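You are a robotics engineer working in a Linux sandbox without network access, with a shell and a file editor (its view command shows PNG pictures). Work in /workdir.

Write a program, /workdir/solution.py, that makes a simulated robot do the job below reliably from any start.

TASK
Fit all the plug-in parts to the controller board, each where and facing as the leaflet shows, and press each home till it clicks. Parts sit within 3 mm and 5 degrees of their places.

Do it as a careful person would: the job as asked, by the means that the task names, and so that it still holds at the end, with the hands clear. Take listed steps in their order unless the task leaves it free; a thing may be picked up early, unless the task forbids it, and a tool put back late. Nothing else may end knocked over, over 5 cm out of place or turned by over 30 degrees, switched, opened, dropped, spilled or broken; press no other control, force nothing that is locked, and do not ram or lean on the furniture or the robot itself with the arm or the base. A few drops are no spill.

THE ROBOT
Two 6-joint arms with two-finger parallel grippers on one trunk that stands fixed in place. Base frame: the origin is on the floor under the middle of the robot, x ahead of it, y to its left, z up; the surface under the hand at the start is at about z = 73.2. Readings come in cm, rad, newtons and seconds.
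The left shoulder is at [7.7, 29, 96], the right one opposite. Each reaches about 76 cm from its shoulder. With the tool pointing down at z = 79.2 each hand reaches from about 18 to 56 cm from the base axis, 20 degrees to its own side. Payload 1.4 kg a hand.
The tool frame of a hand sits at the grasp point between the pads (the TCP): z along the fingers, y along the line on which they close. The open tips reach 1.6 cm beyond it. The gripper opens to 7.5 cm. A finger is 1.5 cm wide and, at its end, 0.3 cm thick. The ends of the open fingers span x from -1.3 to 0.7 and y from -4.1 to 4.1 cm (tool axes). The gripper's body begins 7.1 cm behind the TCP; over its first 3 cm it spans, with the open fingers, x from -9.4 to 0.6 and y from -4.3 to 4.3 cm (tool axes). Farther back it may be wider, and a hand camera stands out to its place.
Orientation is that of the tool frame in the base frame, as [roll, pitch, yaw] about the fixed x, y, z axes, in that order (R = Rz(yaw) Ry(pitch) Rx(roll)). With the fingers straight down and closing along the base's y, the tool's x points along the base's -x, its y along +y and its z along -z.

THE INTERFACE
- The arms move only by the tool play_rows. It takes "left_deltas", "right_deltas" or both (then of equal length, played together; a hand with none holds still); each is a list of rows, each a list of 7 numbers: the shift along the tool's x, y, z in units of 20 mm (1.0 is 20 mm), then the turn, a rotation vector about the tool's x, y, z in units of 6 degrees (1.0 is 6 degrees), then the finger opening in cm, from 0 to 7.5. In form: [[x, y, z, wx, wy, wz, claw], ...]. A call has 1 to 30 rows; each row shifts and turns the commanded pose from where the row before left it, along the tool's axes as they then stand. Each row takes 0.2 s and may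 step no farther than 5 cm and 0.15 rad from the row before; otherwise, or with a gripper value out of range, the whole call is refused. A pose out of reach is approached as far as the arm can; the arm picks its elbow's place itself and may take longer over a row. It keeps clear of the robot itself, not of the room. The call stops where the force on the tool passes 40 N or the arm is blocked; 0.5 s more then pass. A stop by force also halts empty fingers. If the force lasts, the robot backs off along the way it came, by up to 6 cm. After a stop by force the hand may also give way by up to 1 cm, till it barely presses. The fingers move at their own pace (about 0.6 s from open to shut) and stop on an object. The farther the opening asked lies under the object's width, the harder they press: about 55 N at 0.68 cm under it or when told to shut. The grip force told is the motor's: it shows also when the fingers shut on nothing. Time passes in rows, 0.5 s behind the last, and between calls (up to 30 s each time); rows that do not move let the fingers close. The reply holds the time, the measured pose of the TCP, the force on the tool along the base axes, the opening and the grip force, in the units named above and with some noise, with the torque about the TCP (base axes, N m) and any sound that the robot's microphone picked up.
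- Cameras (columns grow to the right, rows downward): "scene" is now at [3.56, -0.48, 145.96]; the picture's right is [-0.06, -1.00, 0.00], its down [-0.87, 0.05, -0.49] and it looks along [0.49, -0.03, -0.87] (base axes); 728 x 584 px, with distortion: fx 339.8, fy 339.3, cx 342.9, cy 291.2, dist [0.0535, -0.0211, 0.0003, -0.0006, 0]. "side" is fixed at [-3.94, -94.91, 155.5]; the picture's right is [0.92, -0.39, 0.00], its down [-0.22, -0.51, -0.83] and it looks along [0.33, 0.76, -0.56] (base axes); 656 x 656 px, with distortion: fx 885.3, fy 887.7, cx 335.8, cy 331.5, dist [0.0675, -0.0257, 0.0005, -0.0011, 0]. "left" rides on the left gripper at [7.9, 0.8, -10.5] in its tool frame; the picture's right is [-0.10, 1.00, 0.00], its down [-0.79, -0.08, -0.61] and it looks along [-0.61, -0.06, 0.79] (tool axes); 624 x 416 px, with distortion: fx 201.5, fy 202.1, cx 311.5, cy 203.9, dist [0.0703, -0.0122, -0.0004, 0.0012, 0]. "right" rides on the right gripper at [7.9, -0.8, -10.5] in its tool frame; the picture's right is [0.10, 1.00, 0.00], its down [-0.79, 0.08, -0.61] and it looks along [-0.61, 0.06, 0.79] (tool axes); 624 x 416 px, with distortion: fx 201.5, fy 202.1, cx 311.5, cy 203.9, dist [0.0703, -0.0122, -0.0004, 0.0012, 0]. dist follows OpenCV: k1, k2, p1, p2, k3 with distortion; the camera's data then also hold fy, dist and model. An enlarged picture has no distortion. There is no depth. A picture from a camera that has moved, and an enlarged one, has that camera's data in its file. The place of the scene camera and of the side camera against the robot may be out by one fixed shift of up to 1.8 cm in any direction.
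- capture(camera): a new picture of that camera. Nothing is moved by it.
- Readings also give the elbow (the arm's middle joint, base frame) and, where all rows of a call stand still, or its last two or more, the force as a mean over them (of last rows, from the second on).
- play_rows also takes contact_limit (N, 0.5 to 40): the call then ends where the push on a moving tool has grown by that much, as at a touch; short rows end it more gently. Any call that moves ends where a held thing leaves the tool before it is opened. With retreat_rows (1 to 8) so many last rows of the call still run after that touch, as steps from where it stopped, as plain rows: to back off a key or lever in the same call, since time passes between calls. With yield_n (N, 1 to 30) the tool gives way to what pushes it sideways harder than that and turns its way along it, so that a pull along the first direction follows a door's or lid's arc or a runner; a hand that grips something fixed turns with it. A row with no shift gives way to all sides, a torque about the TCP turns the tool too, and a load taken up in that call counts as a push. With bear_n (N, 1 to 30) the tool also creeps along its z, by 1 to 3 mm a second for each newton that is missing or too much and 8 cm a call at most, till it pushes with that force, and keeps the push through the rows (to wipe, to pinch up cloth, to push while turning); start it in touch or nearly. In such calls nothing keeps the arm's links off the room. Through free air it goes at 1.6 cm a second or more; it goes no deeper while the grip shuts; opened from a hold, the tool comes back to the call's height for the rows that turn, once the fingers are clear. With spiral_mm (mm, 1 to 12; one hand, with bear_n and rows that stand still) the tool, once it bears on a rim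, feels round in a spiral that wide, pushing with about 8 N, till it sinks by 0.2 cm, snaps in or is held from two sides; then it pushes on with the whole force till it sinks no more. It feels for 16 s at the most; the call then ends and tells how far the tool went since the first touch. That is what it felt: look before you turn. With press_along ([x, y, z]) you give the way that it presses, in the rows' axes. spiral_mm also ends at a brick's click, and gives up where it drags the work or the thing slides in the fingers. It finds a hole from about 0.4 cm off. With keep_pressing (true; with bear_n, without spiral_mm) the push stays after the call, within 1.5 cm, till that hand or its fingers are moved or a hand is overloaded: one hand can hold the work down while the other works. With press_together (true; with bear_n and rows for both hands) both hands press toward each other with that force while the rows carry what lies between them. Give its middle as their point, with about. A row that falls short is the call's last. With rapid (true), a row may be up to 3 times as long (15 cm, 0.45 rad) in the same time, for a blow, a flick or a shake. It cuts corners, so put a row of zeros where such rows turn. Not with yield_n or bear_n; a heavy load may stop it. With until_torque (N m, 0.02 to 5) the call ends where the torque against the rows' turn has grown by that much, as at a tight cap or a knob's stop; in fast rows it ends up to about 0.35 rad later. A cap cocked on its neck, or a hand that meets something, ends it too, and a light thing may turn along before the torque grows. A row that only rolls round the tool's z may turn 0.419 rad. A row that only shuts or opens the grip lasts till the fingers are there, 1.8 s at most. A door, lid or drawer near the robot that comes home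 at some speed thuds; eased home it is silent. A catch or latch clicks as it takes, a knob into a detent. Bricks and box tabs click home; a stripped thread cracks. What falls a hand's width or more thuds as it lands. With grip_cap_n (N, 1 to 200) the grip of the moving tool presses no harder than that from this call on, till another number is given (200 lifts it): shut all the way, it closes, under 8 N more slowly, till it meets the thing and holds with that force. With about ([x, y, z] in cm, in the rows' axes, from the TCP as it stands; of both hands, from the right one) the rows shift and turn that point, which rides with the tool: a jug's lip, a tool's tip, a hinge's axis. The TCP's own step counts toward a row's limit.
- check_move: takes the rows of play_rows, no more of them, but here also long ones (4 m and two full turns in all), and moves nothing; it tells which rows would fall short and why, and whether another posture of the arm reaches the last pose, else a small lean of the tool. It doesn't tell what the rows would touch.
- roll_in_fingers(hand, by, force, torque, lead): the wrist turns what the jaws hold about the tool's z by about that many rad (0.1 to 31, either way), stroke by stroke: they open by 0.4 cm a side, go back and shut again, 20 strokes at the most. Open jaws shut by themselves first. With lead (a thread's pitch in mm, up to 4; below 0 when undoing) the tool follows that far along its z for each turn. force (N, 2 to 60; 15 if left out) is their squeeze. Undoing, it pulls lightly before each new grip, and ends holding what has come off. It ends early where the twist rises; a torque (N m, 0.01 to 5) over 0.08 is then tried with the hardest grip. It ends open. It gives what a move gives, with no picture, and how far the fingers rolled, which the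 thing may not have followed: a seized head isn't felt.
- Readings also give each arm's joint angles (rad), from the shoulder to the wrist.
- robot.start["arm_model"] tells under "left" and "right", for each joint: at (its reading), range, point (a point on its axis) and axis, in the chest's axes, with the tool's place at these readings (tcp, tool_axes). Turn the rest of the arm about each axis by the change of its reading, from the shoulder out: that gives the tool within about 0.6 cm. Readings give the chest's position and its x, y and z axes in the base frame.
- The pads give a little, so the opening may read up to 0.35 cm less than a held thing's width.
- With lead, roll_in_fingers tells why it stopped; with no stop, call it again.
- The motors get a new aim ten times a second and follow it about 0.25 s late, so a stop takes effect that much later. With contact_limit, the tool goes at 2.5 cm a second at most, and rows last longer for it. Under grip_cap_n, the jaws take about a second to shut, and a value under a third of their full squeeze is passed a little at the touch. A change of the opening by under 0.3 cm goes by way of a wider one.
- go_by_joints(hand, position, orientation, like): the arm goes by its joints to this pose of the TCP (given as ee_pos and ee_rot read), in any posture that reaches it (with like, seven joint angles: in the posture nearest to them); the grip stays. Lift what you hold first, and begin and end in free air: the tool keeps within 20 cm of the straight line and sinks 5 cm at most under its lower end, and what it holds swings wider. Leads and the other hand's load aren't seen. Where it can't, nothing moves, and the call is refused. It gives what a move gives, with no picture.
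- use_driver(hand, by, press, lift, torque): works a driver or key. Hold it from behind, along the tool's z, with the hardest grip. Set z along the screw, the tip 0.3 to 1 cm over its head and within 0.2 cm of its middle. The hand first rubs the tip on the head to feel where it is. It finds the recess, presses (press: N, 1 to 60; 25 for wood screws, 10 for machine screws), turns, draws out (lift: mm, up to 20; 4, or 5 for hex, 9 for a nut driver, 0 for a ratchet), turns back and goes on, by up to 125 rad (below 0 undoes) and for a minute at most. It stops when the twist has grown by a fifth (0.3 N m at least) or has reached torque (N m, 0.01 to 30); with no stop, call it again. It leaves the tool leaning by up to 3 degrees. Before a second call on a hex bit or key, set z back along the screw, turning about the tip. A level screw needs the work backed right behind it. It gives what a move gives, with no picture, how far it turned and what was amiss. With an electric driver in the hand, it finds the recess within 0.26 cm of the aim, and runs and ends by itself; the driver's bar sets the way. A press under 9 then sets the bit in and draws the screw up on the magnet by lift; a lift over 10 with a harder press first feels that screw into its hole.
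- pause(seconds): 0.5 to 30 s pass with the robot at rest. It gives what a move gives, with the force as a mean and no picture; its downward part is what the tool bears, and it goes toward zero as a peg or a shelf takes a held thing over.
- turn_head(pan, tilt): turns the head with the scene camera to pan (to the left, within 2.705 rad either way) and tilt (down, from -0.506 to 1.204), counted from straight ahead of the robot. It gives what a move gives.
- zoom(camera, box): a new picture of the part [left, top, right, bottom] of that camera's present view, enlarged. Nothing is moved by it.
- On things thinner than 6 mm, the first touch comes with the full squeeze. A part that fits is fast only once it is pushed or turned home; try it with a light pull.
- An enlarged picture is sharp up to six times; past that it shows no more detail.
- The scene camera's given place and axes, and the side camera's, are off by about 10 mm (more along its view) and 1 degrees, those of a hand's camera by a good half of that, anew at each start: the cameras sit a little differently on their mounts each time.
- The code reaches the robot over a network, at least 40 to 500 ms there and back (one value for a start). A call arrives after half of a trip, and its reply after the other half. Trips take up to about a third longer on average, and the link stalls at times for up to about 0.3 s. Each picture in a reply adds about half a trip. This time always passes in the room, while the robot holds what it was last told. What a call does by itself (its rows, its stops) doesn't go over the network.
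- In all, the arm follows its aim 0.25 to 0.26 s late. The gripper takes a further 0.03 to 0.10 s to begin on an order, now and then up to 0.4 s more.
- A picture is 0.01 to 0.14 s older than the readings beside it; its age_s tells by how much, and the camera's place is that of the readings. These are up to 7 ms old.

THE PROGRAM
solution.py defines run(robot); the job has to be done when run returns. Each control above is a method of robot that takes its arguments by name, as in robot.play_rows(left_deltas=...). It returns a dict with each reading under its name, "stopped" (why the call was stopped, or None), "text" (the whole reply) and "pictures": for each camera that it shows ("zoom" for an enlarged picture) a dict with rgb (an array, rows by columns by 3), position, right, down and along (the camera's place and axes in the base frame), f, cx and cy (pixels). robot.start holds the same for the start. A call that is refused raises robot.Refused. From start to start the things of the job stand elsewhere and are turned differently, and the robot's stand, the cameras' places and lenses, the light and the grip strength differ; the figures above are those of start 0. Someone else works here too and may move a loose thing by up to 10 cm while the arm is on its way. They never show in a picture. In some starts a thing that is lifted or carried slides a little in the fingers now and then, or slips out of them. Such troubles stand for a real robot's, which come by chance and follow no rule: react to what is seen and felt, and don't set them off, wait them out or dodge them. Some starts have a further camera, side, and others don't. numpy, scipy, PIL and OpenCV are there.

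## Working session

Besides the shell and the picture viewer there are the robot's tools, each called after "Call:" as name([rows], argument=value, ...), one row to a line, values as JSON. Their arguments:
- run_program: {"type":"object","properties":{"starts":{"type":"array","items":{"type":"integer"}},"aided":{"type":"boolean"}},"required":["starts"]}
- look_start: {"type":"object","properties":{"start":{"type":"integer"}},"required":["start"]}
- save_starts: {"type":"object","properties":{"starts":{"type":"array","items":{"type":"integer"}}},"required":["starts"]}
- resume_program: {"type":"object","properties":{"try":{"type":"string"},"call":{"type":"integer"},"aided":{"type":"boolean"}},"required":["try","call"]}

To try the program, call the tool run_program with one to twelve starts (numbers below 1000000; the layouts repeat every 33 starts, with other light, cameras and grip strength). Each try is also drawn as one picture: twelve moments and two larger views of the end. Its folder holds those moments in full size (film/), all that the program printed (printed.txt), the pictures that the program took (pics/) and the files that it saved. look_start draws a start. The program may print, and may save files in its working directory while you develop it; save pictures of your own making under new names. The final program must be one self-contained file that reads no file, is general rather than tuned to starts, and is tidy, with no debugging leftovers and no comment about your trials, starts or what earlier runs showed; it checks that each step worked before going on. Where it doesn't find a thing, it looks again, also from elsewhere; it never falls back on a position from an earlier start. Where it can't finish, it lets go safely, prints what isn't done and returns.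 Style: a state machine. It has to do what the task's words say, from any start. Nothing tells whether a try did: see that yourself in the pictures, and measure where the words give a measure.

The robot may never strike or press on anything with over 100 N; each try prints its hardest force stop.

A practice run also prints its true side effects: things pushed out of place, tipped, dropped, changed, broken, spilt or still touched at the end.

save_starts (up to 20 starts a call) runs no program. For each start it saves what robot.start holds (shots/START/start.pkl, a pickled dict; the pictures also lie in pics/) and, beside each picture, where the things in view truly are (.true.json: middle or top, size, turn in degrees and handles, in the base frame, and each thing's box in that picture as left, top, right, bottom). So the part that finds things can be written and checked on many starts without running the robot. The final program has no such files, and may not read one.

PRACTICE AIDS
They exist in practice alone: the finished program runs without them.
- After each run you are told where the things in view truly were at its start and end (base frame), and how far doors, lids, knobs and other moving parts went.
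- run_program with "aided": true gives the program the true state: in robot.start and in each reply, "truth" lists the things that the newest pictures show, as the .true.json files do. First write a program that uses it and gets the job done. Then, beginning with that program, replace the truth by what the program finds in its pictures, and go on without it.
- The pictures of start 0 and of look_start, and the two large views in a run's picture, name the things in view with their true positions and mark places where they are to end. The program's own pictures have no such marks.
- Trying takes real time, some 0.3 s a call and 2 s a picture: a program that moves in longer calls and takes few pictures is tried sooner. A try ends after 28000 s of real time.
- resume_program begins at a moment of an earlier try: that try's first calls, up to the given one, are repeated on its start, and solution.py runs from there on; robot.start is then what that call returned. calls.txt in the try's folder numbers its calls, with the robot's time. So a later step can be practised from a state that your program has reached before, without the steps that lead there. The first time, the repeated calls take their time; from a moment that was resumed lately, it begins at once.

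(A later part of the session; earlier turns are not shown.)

View /workdir/tmp/m.jpg

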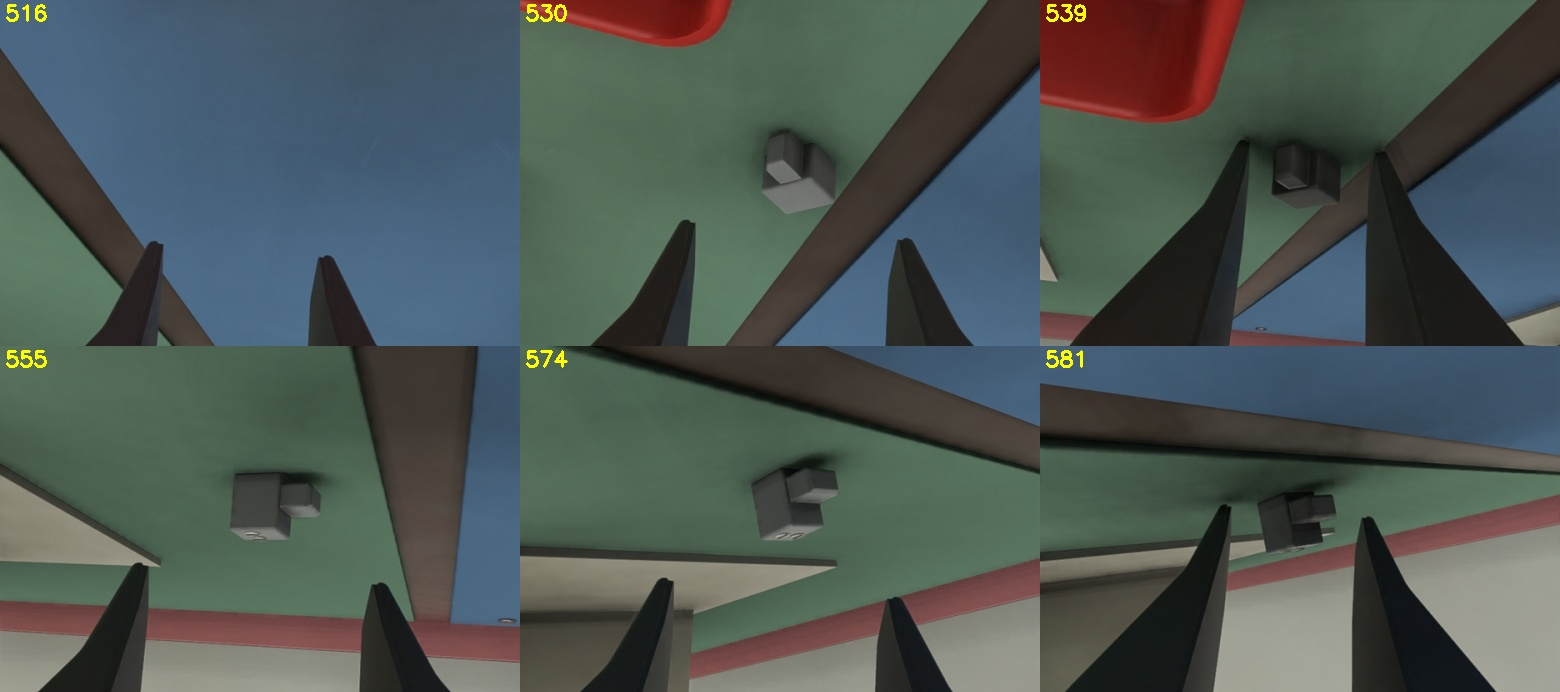

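```bash
cd /workdir && python -c "
import cv2,numpy as np
a=[cv2.imread('runs/042_start102/film/'+n) for n in ('00_0s.png','07_1048s.png','08_1308s.png','11_2188s.png')]
print([x.shape for x in a])
a=[cv2.resize(x,(760,int(760*x.shape[0]/x.shape[1]))) for x in a]
cv2.imwrite('tmp/m.jpg',np.vstack([np.hstack(a[:2]),np.hstack(a[2:])]))
"; sed -n 535,575p runs/042_start102/dev.txt | cut -c1-200 | grep -n "tilt"; grep -n "grey plug \[" runs/042_start102/dev.txt; cat src/scene.py
```

```text
[(400, 640, 3), (400, 640, 3), (400, 640, 3), (400, 640, 3)]
23:    grey plug [ 65.5 -35.4  74.2] tilt 0 yaw 75 score 1.69
from arms import *

# ---------------------------------------------------------------- the bench as the head's camera shows it

TABLE_GUESS = 73.2
SURVEY_F = 1650.0


def stitch(tiles):
    """One picture from enlarged pictures that share a camera pose."""
    spans = np.array([[-t.c / t.f, (t.size - 1 - t.c) / t.f] for t in tiles]) * SURVEY_F
    centre = -np.floor(spans[:, 0].min(0))
    width, height = (np.ceil(spans[:, 1].max(0)) + centre + 1).astype(int)
    rgb = np.zeros((height, width, 3), np.uint8)
    for t in tiles:
        s = SURVEY_F / t.f
        M = np.column_stack([s * np.eye(2), centre - s * t.c])
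        seen = cv2.warpAffine(np.ones(t.rgb.shape[:2], np.uint8), M, (width, height), flags=cv2.INTER_NEAREST) > 0
        rgb[seen] = cv2.warpAffine(t.rgb, M, (width, height), flags=cv2.INTER_CUBIC, borderMode=cv2.BORDER_REPLICATE)[seen]
    return Picture(rgb, SURVEY_F, *centre, tiles[0].T)


def from_above(picture, camera, z, low, high, cell):
    """The picture laid onto the level plane z: rows go along the base's x, columns along its y."""
    x, y = np.meshgrid(*(np.arange(a, b, cell) + cell / 2 for a, b in zip(low, high)), indexing="ij")
    return picture.sample(picture.project(apply(inv(camera), np.stack([x, y, np.full_like(x, z)], -1))))


def find_board(picture):
    """The board's fitted pose in the camera's frame."""
    low, cell, z = np.array([15.0, -45.0]), 0.3, TABLE_GUESS + BOARD_HEIGHT
    rgb = from_above(picture, picture.T, z, low, (70, 45), cell)
    green = ((rgb[..., 1] > 1.6 * rgb[..., 0]) & (rgb[..., 1] > 1.25 * rgb[..., 2])).astype(np.float32)
    x, y = np.meshgrid(*[np.arange(-45, 46) * cell] * 2, indexing="ij")
    found = []
    for yaw in np.radians(np.arange(-180, 0, 4)):
        beyond = np.maximum(np.abs(x * math.cos(yaw) + y * math.sin(yaw)) - 9, np.abs(y * math.cos(yaw) - x * math.sin(yaw)) - 6.1)
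        shape = np.where(beyond < -1.2, 0.4, np.where(beyond < 0, 1.0, -1.0 * (beyond < 1.5)))
        score = cv2.filter2D(green, -1, shape.astype(np.float32), borderType=cv2.BORDER_CONSTANT)
        found.append((score.max(), yaw, low + cell * (np.array(np.unravel_index(score.argmax(), score.shape)) + 0.5)))
    _, yaw, middle = max(found, key=lambda f: f[0])
    tries = [find_near(BOARD, picture, inv(picture.T) @ pose(rz(yaw + turn), (*middle, z)), 24, (-0.04, 0, 0.04),
                       information(0.03, 2.0), 4.0) for turn in (0, math.pi)]
    return max(tries, key=lambda f: f.support)


def white_gains(picture, C):
    """The colour gains that bring the board's white parts to their usual shade; None if too few are in view."""
    uv = grid(np.zeros(2), picture.size, 3).reshape(-1, 2)
    uv = uv[within(picture, BOARD, C, uv)]
    rays = picture.rays(uv)
    depth, hit, face = BOARD.cast(C, rays)
    white = (hit >= 0) & (BOARD.material[hit] == MATERIAL_INDEX["white"]) & (face == 5)
    white[white] = ~picture.hidden(rays[white] * depth[white, None])
    if white.sum() < 40:
        return None
    u, v = uv[white].astype(int).T
    rgb = picture.rgb[v, u].astype(float)
    level = rgb.sum(1)
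    return 200 / np.median(rgb[(level >= np.percentile(level, 55)) & (level <= np.percentile(level, 90))], axis=0)


def grid(low, high, step):
    return np.stack(np.meshgrid(*(np.arange(a, b, step) for a, b in zip(low, high))), -1)


def within(picture, model, C, uv):
    corners = picture.project(apply(C, model.outline))
    return np.all((uv >= corners.min(0)) & (uv <= corners.max(0)), axis=-1)


class Relief:
    """A map of the greatest height over each spot of the table."""

    LOW, SHAPE, CELL = np.array([5.0, -68.0]), (820, 1360), 0.1

    def __init__(self, heights):
        self.heights, self.grown = heights, {}

    def with_things(self, things):
        heights = self.heights.copy()
        for thing in things:
            window, tops = thing.tops()
            np.maximum(heights[window], tops, out=heights[window])
        return Relief(heights)

    def heights_at(self, x, y, margin=0.0):
        """The greatest height within a margin of each spot."""
        if margin not in self.grown:
            n = 2 * round(margin / self.CELL) + 1
            self.grown[margin] = cv2.dilate(self.heights, cv2.getStructuringElement(cv2.MORPH_ELLIPSE, (n, n))).ravel()
        rows, columns = (np.clip((v - float(low)) / self.CELL, 0, n - 1).astype(np.int32)
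                         for v, low, n in zip((x, y), self.LOW, self.SHAPE))
        return self.grown[margin][rows * self.SHAPE[1] + columns]

    def at(self, P, margin=0.0):
        return self.heights_at(P[..., 0], P[..., 1], margin)


class Thing:
    """A model at a pose T; that of a rough thing tells only what room it takes, not how it looks."""

    def __init__(self, model, T, rough=False):
        self.model, self.T, self.rough, self.mapped = model, T, rough, (None,)

    @property
    def middle(self):
        return apply(self.T, self.model.centre)

    def tops(self):
        """The window of the relief map that the thing covers, and its heights there."""
        if self.mapped[0] is not self.T:
            cells = (apply(self.T, self.model.outline)[:, :2] - Relief.LOW) / Relief.CELL
            low, high = (np.clip(c, 0, Relief.SHAPE).astype(int) for c in (cells.min(0), cells.max(0) + 1))
            spots = Relief.LOW + (grid(low, high, 1).transpose(1, 0, 2) + 0.5) * Relief.CELL
            eye = self.middle + (0, 0, 500)
            rays = np.concatenate([(spots - eye[:2]) / 500, -np.ones(spots.shape[:2] + (1,))], -1)
            depth = self.model.depths(shifted(self.T, -eye), rays.reshape(-1, 3)).reshape(spots.shape[:2])
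            self.mapped = self.T, np.s_[low[0]:high[0], low[1]:high[1]], (eye[2] - depth).astype(np.float32)
        return self.mapped[1:]


class Part(Thing):
    """A plug-in part. T is None while its place is unknown. A miss is a place where a hand's camera didn't find it,
    and that camera's place; after as many as its patience allows, that place is left out of searches.
    A failed grasp is an arm and a family of grasps; a pass that was tried is two families."""

    def __init__(self, kind):
        super().__init__(kind.model, None)
        self.kind, self.score, self.moves, self.patience = kind, 0.0, 0, 2
        self.misses, self.failed_grasps, self.passes = [], [], []

    def missed_from(self, place):
        return [eye for spot, eye in self.misses if np.linalg.norm(spot - place) < 1.5]


class Bench:
    """What stands still: the table, the board, and the foams, trays and leaflets around it."""

    FOAM_HEIGHT, CLUTTER_HEIGHT, LEAFLET_LEAN, CELL = 1.5, 3.0, 0.32, 0.2

    def __init__(self, picture, camera, board):
        self.board, self.table = Thing(BOARD, board), board[2, 3] - BOARD_HEIGHT
        self.view = picture, camera
        r, g, b = np.moveaxis(self.from_above(self.FOAM_HEIGHT), 2, 0)
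        self.foams = self.blocks((r > 1.22 * g) & (r < 1.7 * g) & (b > g) & (r > 120), "pink", 100, self.FOAM_HEIGHT)
        self.others = (self.blocks((r > 2.2 * g) & (r > 2.2 * b) & (g < 1.4 * b), "red", 25, self.CLUTTER_HEIGHT) +
                       self.blocks((g > 2.2 * b) & (r > g) & (r < 1.45 * g), "yellow", 17, self.CLUTTER_HEIGHT) +
                       self.leaflets())
        self.things = [self.board] + self.foams + self.others
        self.relief = Relief(np.full(Relief.SHAPE, self.table, np.float32)).with_things(self.things)

    def in_foam(self, point):
        return any(np.all(np.abs(apply(inv(foam.T), point)[:2]) < foam.model.high[:2]) for foam in self.foams)

    def from_above(self, height):
        high = Relief.LOW + np.array(Relief.SHAPE) * Relief.CELL
        return from_above(*self.view, self.table + height, Relief.LOW, high, self.CELL)

    def regions(self, mask, least_area):
        """The corners (base frame) of the hulls around a mask's large regions."""
        mask = cv2.morphologyEx(mask.astype(np.uint8), cv2.MORPH_OPEN, np.ones((3, 3)))
        outlines = cv2.findContours(mask, cv2.RETR_EXTERNAL, cv2.CHAIN_APPROX_SIMPLE)[0]
        return [Relief.LOW + (cv2.approxPolyDP(cv2.convexHull(c), 1.0, True)[:, 0, ::-1] + 0.5) * self.CELL
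                for c in outlines if cv2.contourArea(c) * self.CELL ** 2 > least_area]

    def blocks(self, mask, material, least_area, height):
        found = []
        for corners in self.regions(mask, least_area):
            middle, size, turn = cv2.minAreaRect(corners.astype(np.float32))
            if middle[0] > self.board.T[0, 3] - 18 and max(size) < 30:
                model = Model([box(0, 0, size[0] + self.CELL, size[1] + self.CELL, 0, height, material)])
                found.append(Thing(model, pose(rz(math.radians(turn)), (*middle, self.table)), material != "pink"))
        return found

    def leaflets(self):
        rgb = self.from_above(0)
        found = []
        for corners in self.regions((rgb.min(2) > 110) & (np.ptp(rgb, axis=2) < 0.13 * rgb.max(2)), 60):
            edges = [(a, b) for a, b in zip(corners, np.roll(corners, 1, axis=0))
                     if abs(b[1] - a[1]) > 1.5 * abs(b[0] - a[0]) and self.board.T[0, 3] < (a[0] + b[0]) / 2 < corners[:, 0].mean()]
            if edges:
                a, b = sorted(max(edges, key=lambda e: abs(e[1][1] - e[0][1])), key=lambda p: -p[1])
                T = pose(rz(math.atan2(b[1] - a[1], b[0] - a[0])), (*a, self.table))
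                along, behind = ((corners - a) @ T[:2, :2]).T
                along = along[np.abs(behind) < 1.0]
                model = Model([(along.min() - 0.2, along.max() + 0.2, -0.3, 1.1, 0, 29, "white")])
                found.append(Thing(model, T @ pose(rx(-self.LEAFLET_LEAN)), True))
        return found
```

View /workdir/tmp/m.jpg

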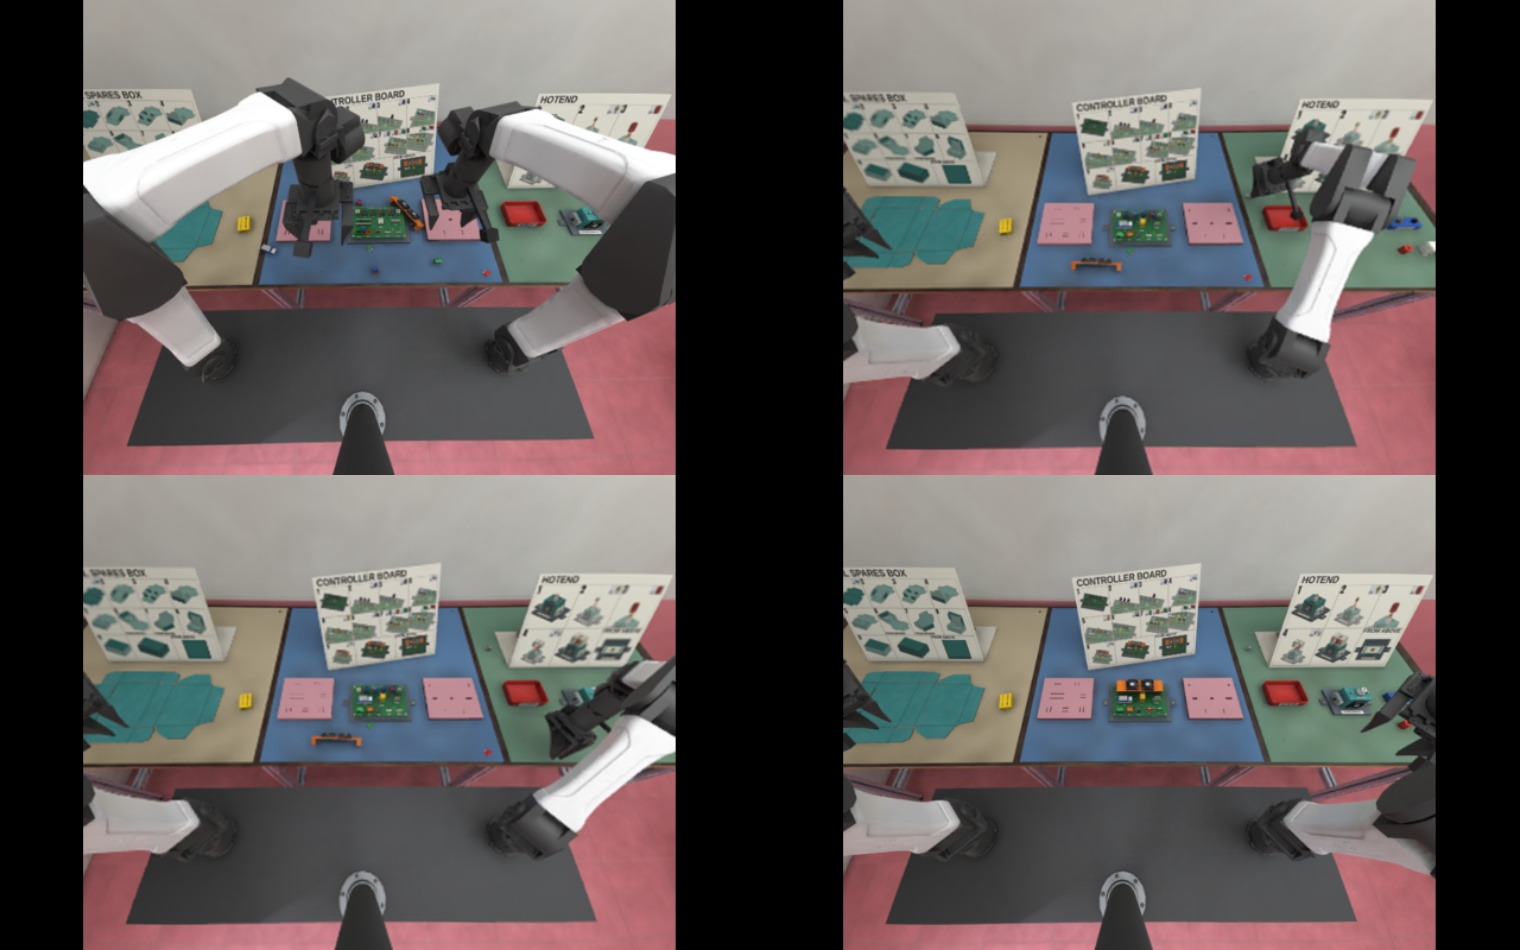

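```bash
cd /workdir && cat src/things.py | sed -n 95,248p; python view.py 042_start102 m.jpg 500 3 530 539 555 574 581 w539; sed -n 543,590p runs/042_start102/dev.txt | cut -c1-200; cat tr.py
```

```text
    downs = [np.array([0.0, 0.0, -1.0])]
    for k in np.argsort(gaps):
        down = planes[k, :3]
        if (gaps[k] * planes[:, :3] @ down - gaps).max() < 1e-6 and max(down @ d for d in downs) < 0.98:
            downs.append(down)
    return [tool_frame(-down, np.eye(3)[1 if abs(down[1]) < 0.7 else 2]).T for down in downs]


class Kind:
    """A kind of part: its shape, how deep it goes into its socket and where it may be gripped.

    A grip is a box (x0, x1, y0, y1, z0, z1) and the axes along which the fingers may close on it.
    give is about how far it sinks into its socket under a light push."""

    def __init__(self, name, model, depth, grips, reversible=False, give=0.07):
        self.name, self.model, self.depth, self.grips = name, model, depth, grips
        self.reversible, self.give = reversible, give
        areas = np.sort(model.hi - model.lo, axis=1)[:, 1:].prod(1)
        shares = np.bincount(model.material, areas) / areas.sum()
        self.colour = shares.argmax()
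        self.shares = {m: share for m, share in enumerate(shares) if share > 0.07}
        self.drab = np.ptp(COLOURS[self.colour]) < 20
        self.rests = resting_turns(model)
        self.feet = model.corners[model.corners[:, 2] < 0.01]
        self.stands = np.ptp(self.feet[:, 1]) > 0.55
        self.thin = (model.high - model.low).min() < 0.6

    def squeeze(self, width):
        """The force for a grip of this width: a thin part that is gripped by its edges jumps out of a hard one."""
        return LIGHT_GRIP if self.thin and width > 1 else FULL_GRIP


def driver_kind(colour):
    return Kind(colour + " driver", driver_model(colour), 0.61,
                [((-0.4, 0.7, -0.69, 0.69, 1.15, 2.32), (0, 1)), ((-0.7575, 0.7575, -1.015, 1.015, 0.55, 1.1), (0, 1))])


def plug_kind(poles, colour):
    half = 0.25 * poles + 0.045
    return Kind(colour + " plug", plug_model(poles, colour), 0.8, [((-half, half, -0.74, 0.74, 0.79, 2.05), (0, 1))])


def fuse_kind(colour):
    return Kind(colour + " fuse", fuse_model(colour), 0.68, [((-0.935, 0.935, -0.24, 0.24, 0.67, 1.9), (0, 1))], True)


BOARD = board_model()
STANDOFFS = np.array([(8.5 * s, 5.65 * t) for s in (-1, 1) for t in (-1, 1)])
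KINDS = {kind.name: kind for kind in (
    driver_kind("blue"), driver_kind("purple"),
    Kind("processor", processor_model(), 0.62,
         [((-2.01, 0.78, -0.83, 0.83, 1.03, 1.79), (1,)), ((-2.0, 2.0, -1.055, 1.055, 0.55, 1.03), (1,)),
          ((-2.55, 2.55, -1.055, 1.055, 0.85, 1.05), (0,))]),
    Kind("relay", relay_model(), 0.92, [((-0.765, 0.765, -1.125, 1.125, 0.92, 3.4), (0, 1))]),
    Kind("card", card_model(), 1.15, [((-1.2, 1.2, -0.107, 0.107, 0.0, 3.2), (0, 1))], give=0.35),
    plug_kind(4, "green"), plug_kind(3, "orange"), plug_kind(2, "grey"), fuse_kind("red"), fuse_kind("green"),
    Kind("bridge", bridge_model(), 0.92,
         [((-5.2, 5.2, -2.175, 2.175, 2.77, 3.12), (1,))] +
         [((x - 1.965, x + 1.965, -1.965, 1.965, low, 4.08), axes) for x in (-2.61, 2.61) for low, axes in ((3.12, (0, 1)), (2.77, (2,)))],
         True, give=0.18))}

# The leaflet's steps in their order: the place's name, the part, and where its origin ends on the board.
STEPS = (
    ("X", "blue driver", (-4.5, 3.62, 0.175)), ("Y", "blue driver", (-1.5, 3.62, 0.175)),
    ("Z", "blue driver", (1.5, 3.62, 0.175)), ("E", "purple driver", (4.5, 3.62, 0.175)),
    ("CPU", "processor", (-5.0, -0.374, 0.17)), ("HEAT", "relay", (0.8, -0.32, 0.14)),
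    ("CARD", "card", (5.805, -0.366, 0.19)), ("POWER", "green plug", (-6.6, -4.716, 0.26)),
    ("BED", "orange plug", (-3.41, -4.716, 0.26)), ("FAN", "grey plug", (-0.505, -4.716, 0.26)),
    ("10 A", "red fuse", (3.0, -4.566, 0.18)), ("30 A", "green fuse", (6.407, -4.566, 0.18)),
    ("posts", "bridge", (0.0, 3.62, 0.24)))


def board_with(steps):
    """The board's model with the parts of these steps in their places, less their pins."""
    boxes = list(BOARD.boxes)
    for _, name, place in steps:
        boxes += [(*(np.array(b[:6]) + np.repeat(place, 2)), *b[6:]) for b in KINDS[name].model.boxes if b[5] > KINDS[name].depth]
    return Model(boxes)


# ---------------------------------------------------------------- the gripper (tool axes)

TIP = 1.6
# Sections through a finger: z, the least and the greatest x, and its thickness behind the pad.
FINGER = ((1.6, -0.63, 0.45, 0.3), (0.0, -1.94, 0.5, 0.51), (-1.4, -3.2, 0.54, 0.74), (-3.5, -5.5, 0.6, 1.6),
          (-4.6, -9.4, 0.65, 2.4), (-5.7, -9.4, 0.7, 2.6))
# The outline of a finger as the hand's own camera sees it.
FINGER_OUTLINE = np.array([(-2.41, 0, -0.7), (-1.94, 0, 0), (-1.43, 0, 0.6), (-0.61, 0, 1.58), (0.32, 0, 1.6),
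                           (0.4, 0.13, 1.6), (0.4, 0.24, 1.6), (0.45, 0.3, 1.39), (0.5, 0.51, 0),
                           (0.54, 0.74, -1.38), (0.6, 1.59, -3.5)])


class Hull:
    """The convex hull of some points, grown by a margin."""

    def __init__(self, points, margin=0.0):
        planes = np.unique(ConvexHull(points).equations.round(4), axis=0)
        self.normals, self.levels = planes[:, :3], margin - planes[:, 3]

    def depths(self, C, rays):
        room = self.levels - self.normals @ inv(C)[:3, 3]
        rate = rays @ C[:3, :3] @ self.normals.T
        reach = room / np.where(np.abs(rate) < 1e-9, 1e-9, rate)
        near, far = np.where(rate < 0, reach, 0).max(1), np.where(rate >= 0, reach, np.inf).min(1)
        return np.where(near < far, near, np.inf)

    def gap(self, x, y, z):
        """About how far points lie outside."""
        gap = -np.inf
        for (a, b, c), level in zip(self.normals.tolist(), self.levels.tolist()):
            gap = np.maximum(gap, a * x + b * y + c * z - level)
        return gap


def finger_hulls(side):
    corners = [[(x, side * y, z) for x in (x0, x1) for y in (0, thick)] for z, x0, x1, thick in FINGER]
    return [Hull(sum(corners[:3], []), 0.04), Hull(sum(corners[2:4], []), 0.1), Hull(sum(corners[3:], []), 0.1)]


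def finger_section(z):
    """A finger's least and greatest x and its thickness at z."""
    table = np.array(FINGER)[::-1]
    return [np.interp(z, table[:, 0], table[:, k]) for k in (1, 2, 3)]


def finger_points(levels, spacing):
    """Points on both fingers, as x, y, z and the side (-1 or 1) to which they move with the opening."""
    points = []
    for z in levels:
        x0, x1, thick = finger_section(z)
        points += [(x, side * y, z, side) for x in np.linspace(x0, x1, int((x1 - x0) / spacing) + 2)
                   for y in (0, thick) for side in (-1, 1)]
    return np.array(points, np.float32)


def ring(x, z, radius):
    return np.array([(x + radius * math.cos(a), radius * math.sin(a), z) for a in np.arange(8) * math.pi / 4])


FINGER_HULLS = {side: finger_hulls(side) for side in (-1, 1)}
PALM = np.array([(x, y, z) for x in np.linspace(-9.4, 0.7, 7) for y in np.linspace(-4.5, 4.5, 6) for z in (-5.7, -8.5)])
WRIST = np.vstack([ring(-4.4, -12, 2.9), ring(-4.4, -16.5, 4.5), ring(-4.4, -21, 4.5)])
CAMERA_BLOCK = np.vstack([(6.7, -2.2, -13.2) + CORNERS * (3.0, 4.4, 3.2), [(3.5, -1.5, -9.5), (3.5, 1.5, -9.5)]])
BODY_HULLS = [Hull(points, 0.1) for points in (PALM, WRIST, CAMERA_BLOCK)]
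TIP_POINTS = finger_points((1.6, 1.25, 0.8, 0.3, -0.4, -1.4), 0.42)
BODY_POINTS = np.vstack([finger_points((-2.4, -3.5, -4.6), 1.6),
                         np.pad(np.vstack([PALM, WRIST, CAMERA_BLOCK]), ((0, 0), (0, 1)))]).astype(np.float32)
CAMERA_PLACE = np.array([7.9, 0.0, -10.5])


def gripper_hulls(T, width):
    """The hulls of a gripper at a pose, each with its own pose."""
    return [(hull, T) for hull in BODY_HULLS] + [(hull, T @ pose(None, (0, side * width / 2, 0)))
                                                 for side in (-1, 1) for hull in FINGER_HULLS[side]]
[528 t1020 r988] find_parts grey plug
[528 t1020 r993] choose 
[528 t1020 r996] approach grey plug
   plan 6.3 r ?+0+ tip[0.21, 0.18, 1.17] drop [34. -8. 74.]
   #530 locate 1.32 [2.2 0.8 1.7] [ 0.05  0.26 -0.13]
   plan 6.4 r ?+0+ tip[0.24, 0.17, 1.17] drop [34. -8. 74.]
[530 t1048 r1041] straddle grey plug
   #531 check every row is in reach
   reach 2 calls [-0.1  -0.12  0.02]
[533 t1063 r1046] nestle grey plug
   creep True 3
   #539 near 0.53 dz -0.10
      tip [0.3  0.38 1.06] slid [ 0.03  0.01 -0.02]
[540 t1071 r1051] grasp grey plug
TROUBLE the fingers missed the grey plug
[541 t1073 r1051] recover grey plug
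[544 t1081 r1055] look_around grey plug
[553 t1083 r1066] find_parts grey plug
[553 t1083 r1069] choose 
[553 t1083 r1072] approach grey plug
   plan 12.2 r ?+165+ tip[0.28, 0.14, 0.91] drop [33. -7. 74.]
   #555 locate 1.14 [ 0.3  1.5 -0.8] [ 0.53  0.29 -0.42]
   plan 12.2 r ?+165+ tip[0.28, 0.15, 0.92] drop [33. -7. 74.]
[555 t1110 r1111] straddle grey plug
   #556 check every row is in reach
   reach 2 calls [-0.11 -0.14 -0.05]
   reach 2 calls [-0.02  0.03 -0.15]
TROUBLE the fingers don't get round the grey plug
[560 t1126 r1117] recover grey plug
[563 t1135 r1121] look_around grey plug
[572 t1136 r1133] find_parts grey plug
[572 t1136 r1134] choose 
[572 t1136 r1136] approach grey plug
   plan 15.4 r ?+150+ tip[0.1, -0.07, 1.09] drop [33. -8. 74.]
   #574 locate 1.16 [ 0.  -1.   0.7] [ 0.64  0.17 -0.43]
   plan 15.3 r ?+150+ tip[0.1, -0.08, 1.09] drop [33. -8. 74.]
[574 t1162 r1175] straddle grey plug
   #575 check every row is in reach
   reach 1 calls [-0.19  0.06 -0.08]
[576 t1176 r1180] nestle grey plug
   creep True 2
   #580 play_rows STOP stopped in row 3 (right hand): the arm was blocked (hand on something outside); the comman HEARD None
   #581 near 0.58 dz -0.30
      tip [ 0.   -0.21  1.27] slid [-0.1   0.08  0.02]
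[582 t1184 r1183] grasp grey plug
TROUBLE the fingers missed the grey plug
[583 t1186 r1184] recover grey plug
[587 t1196 r1188] look_around grey plug
"""tr.py RUN from to: fingertip place per call, in the frame of the last seen pose (or the board's with b)"""
from loc import *
run,L,log=opened(sys.argv[1]);np.set_printoptions(precision=2,suppress=True,linewidth=200)
for e in L['trace']:
    if int(sys.argv[2])<=e['n']<=int(sys.argv[3]):
        V=inv(e['board'] if sys.argv[4:] or e['seen'] is None else e['seen'])
        print(e['n'],e['hand'][0],e['state'],apply(V@e['tool'],[-.09,0,1.6]),'z',(V@e['tool'])[:3,2],'w',e['w'],'F',e['F'],'aim',(e['aim']*1000).round().astype(int))
```

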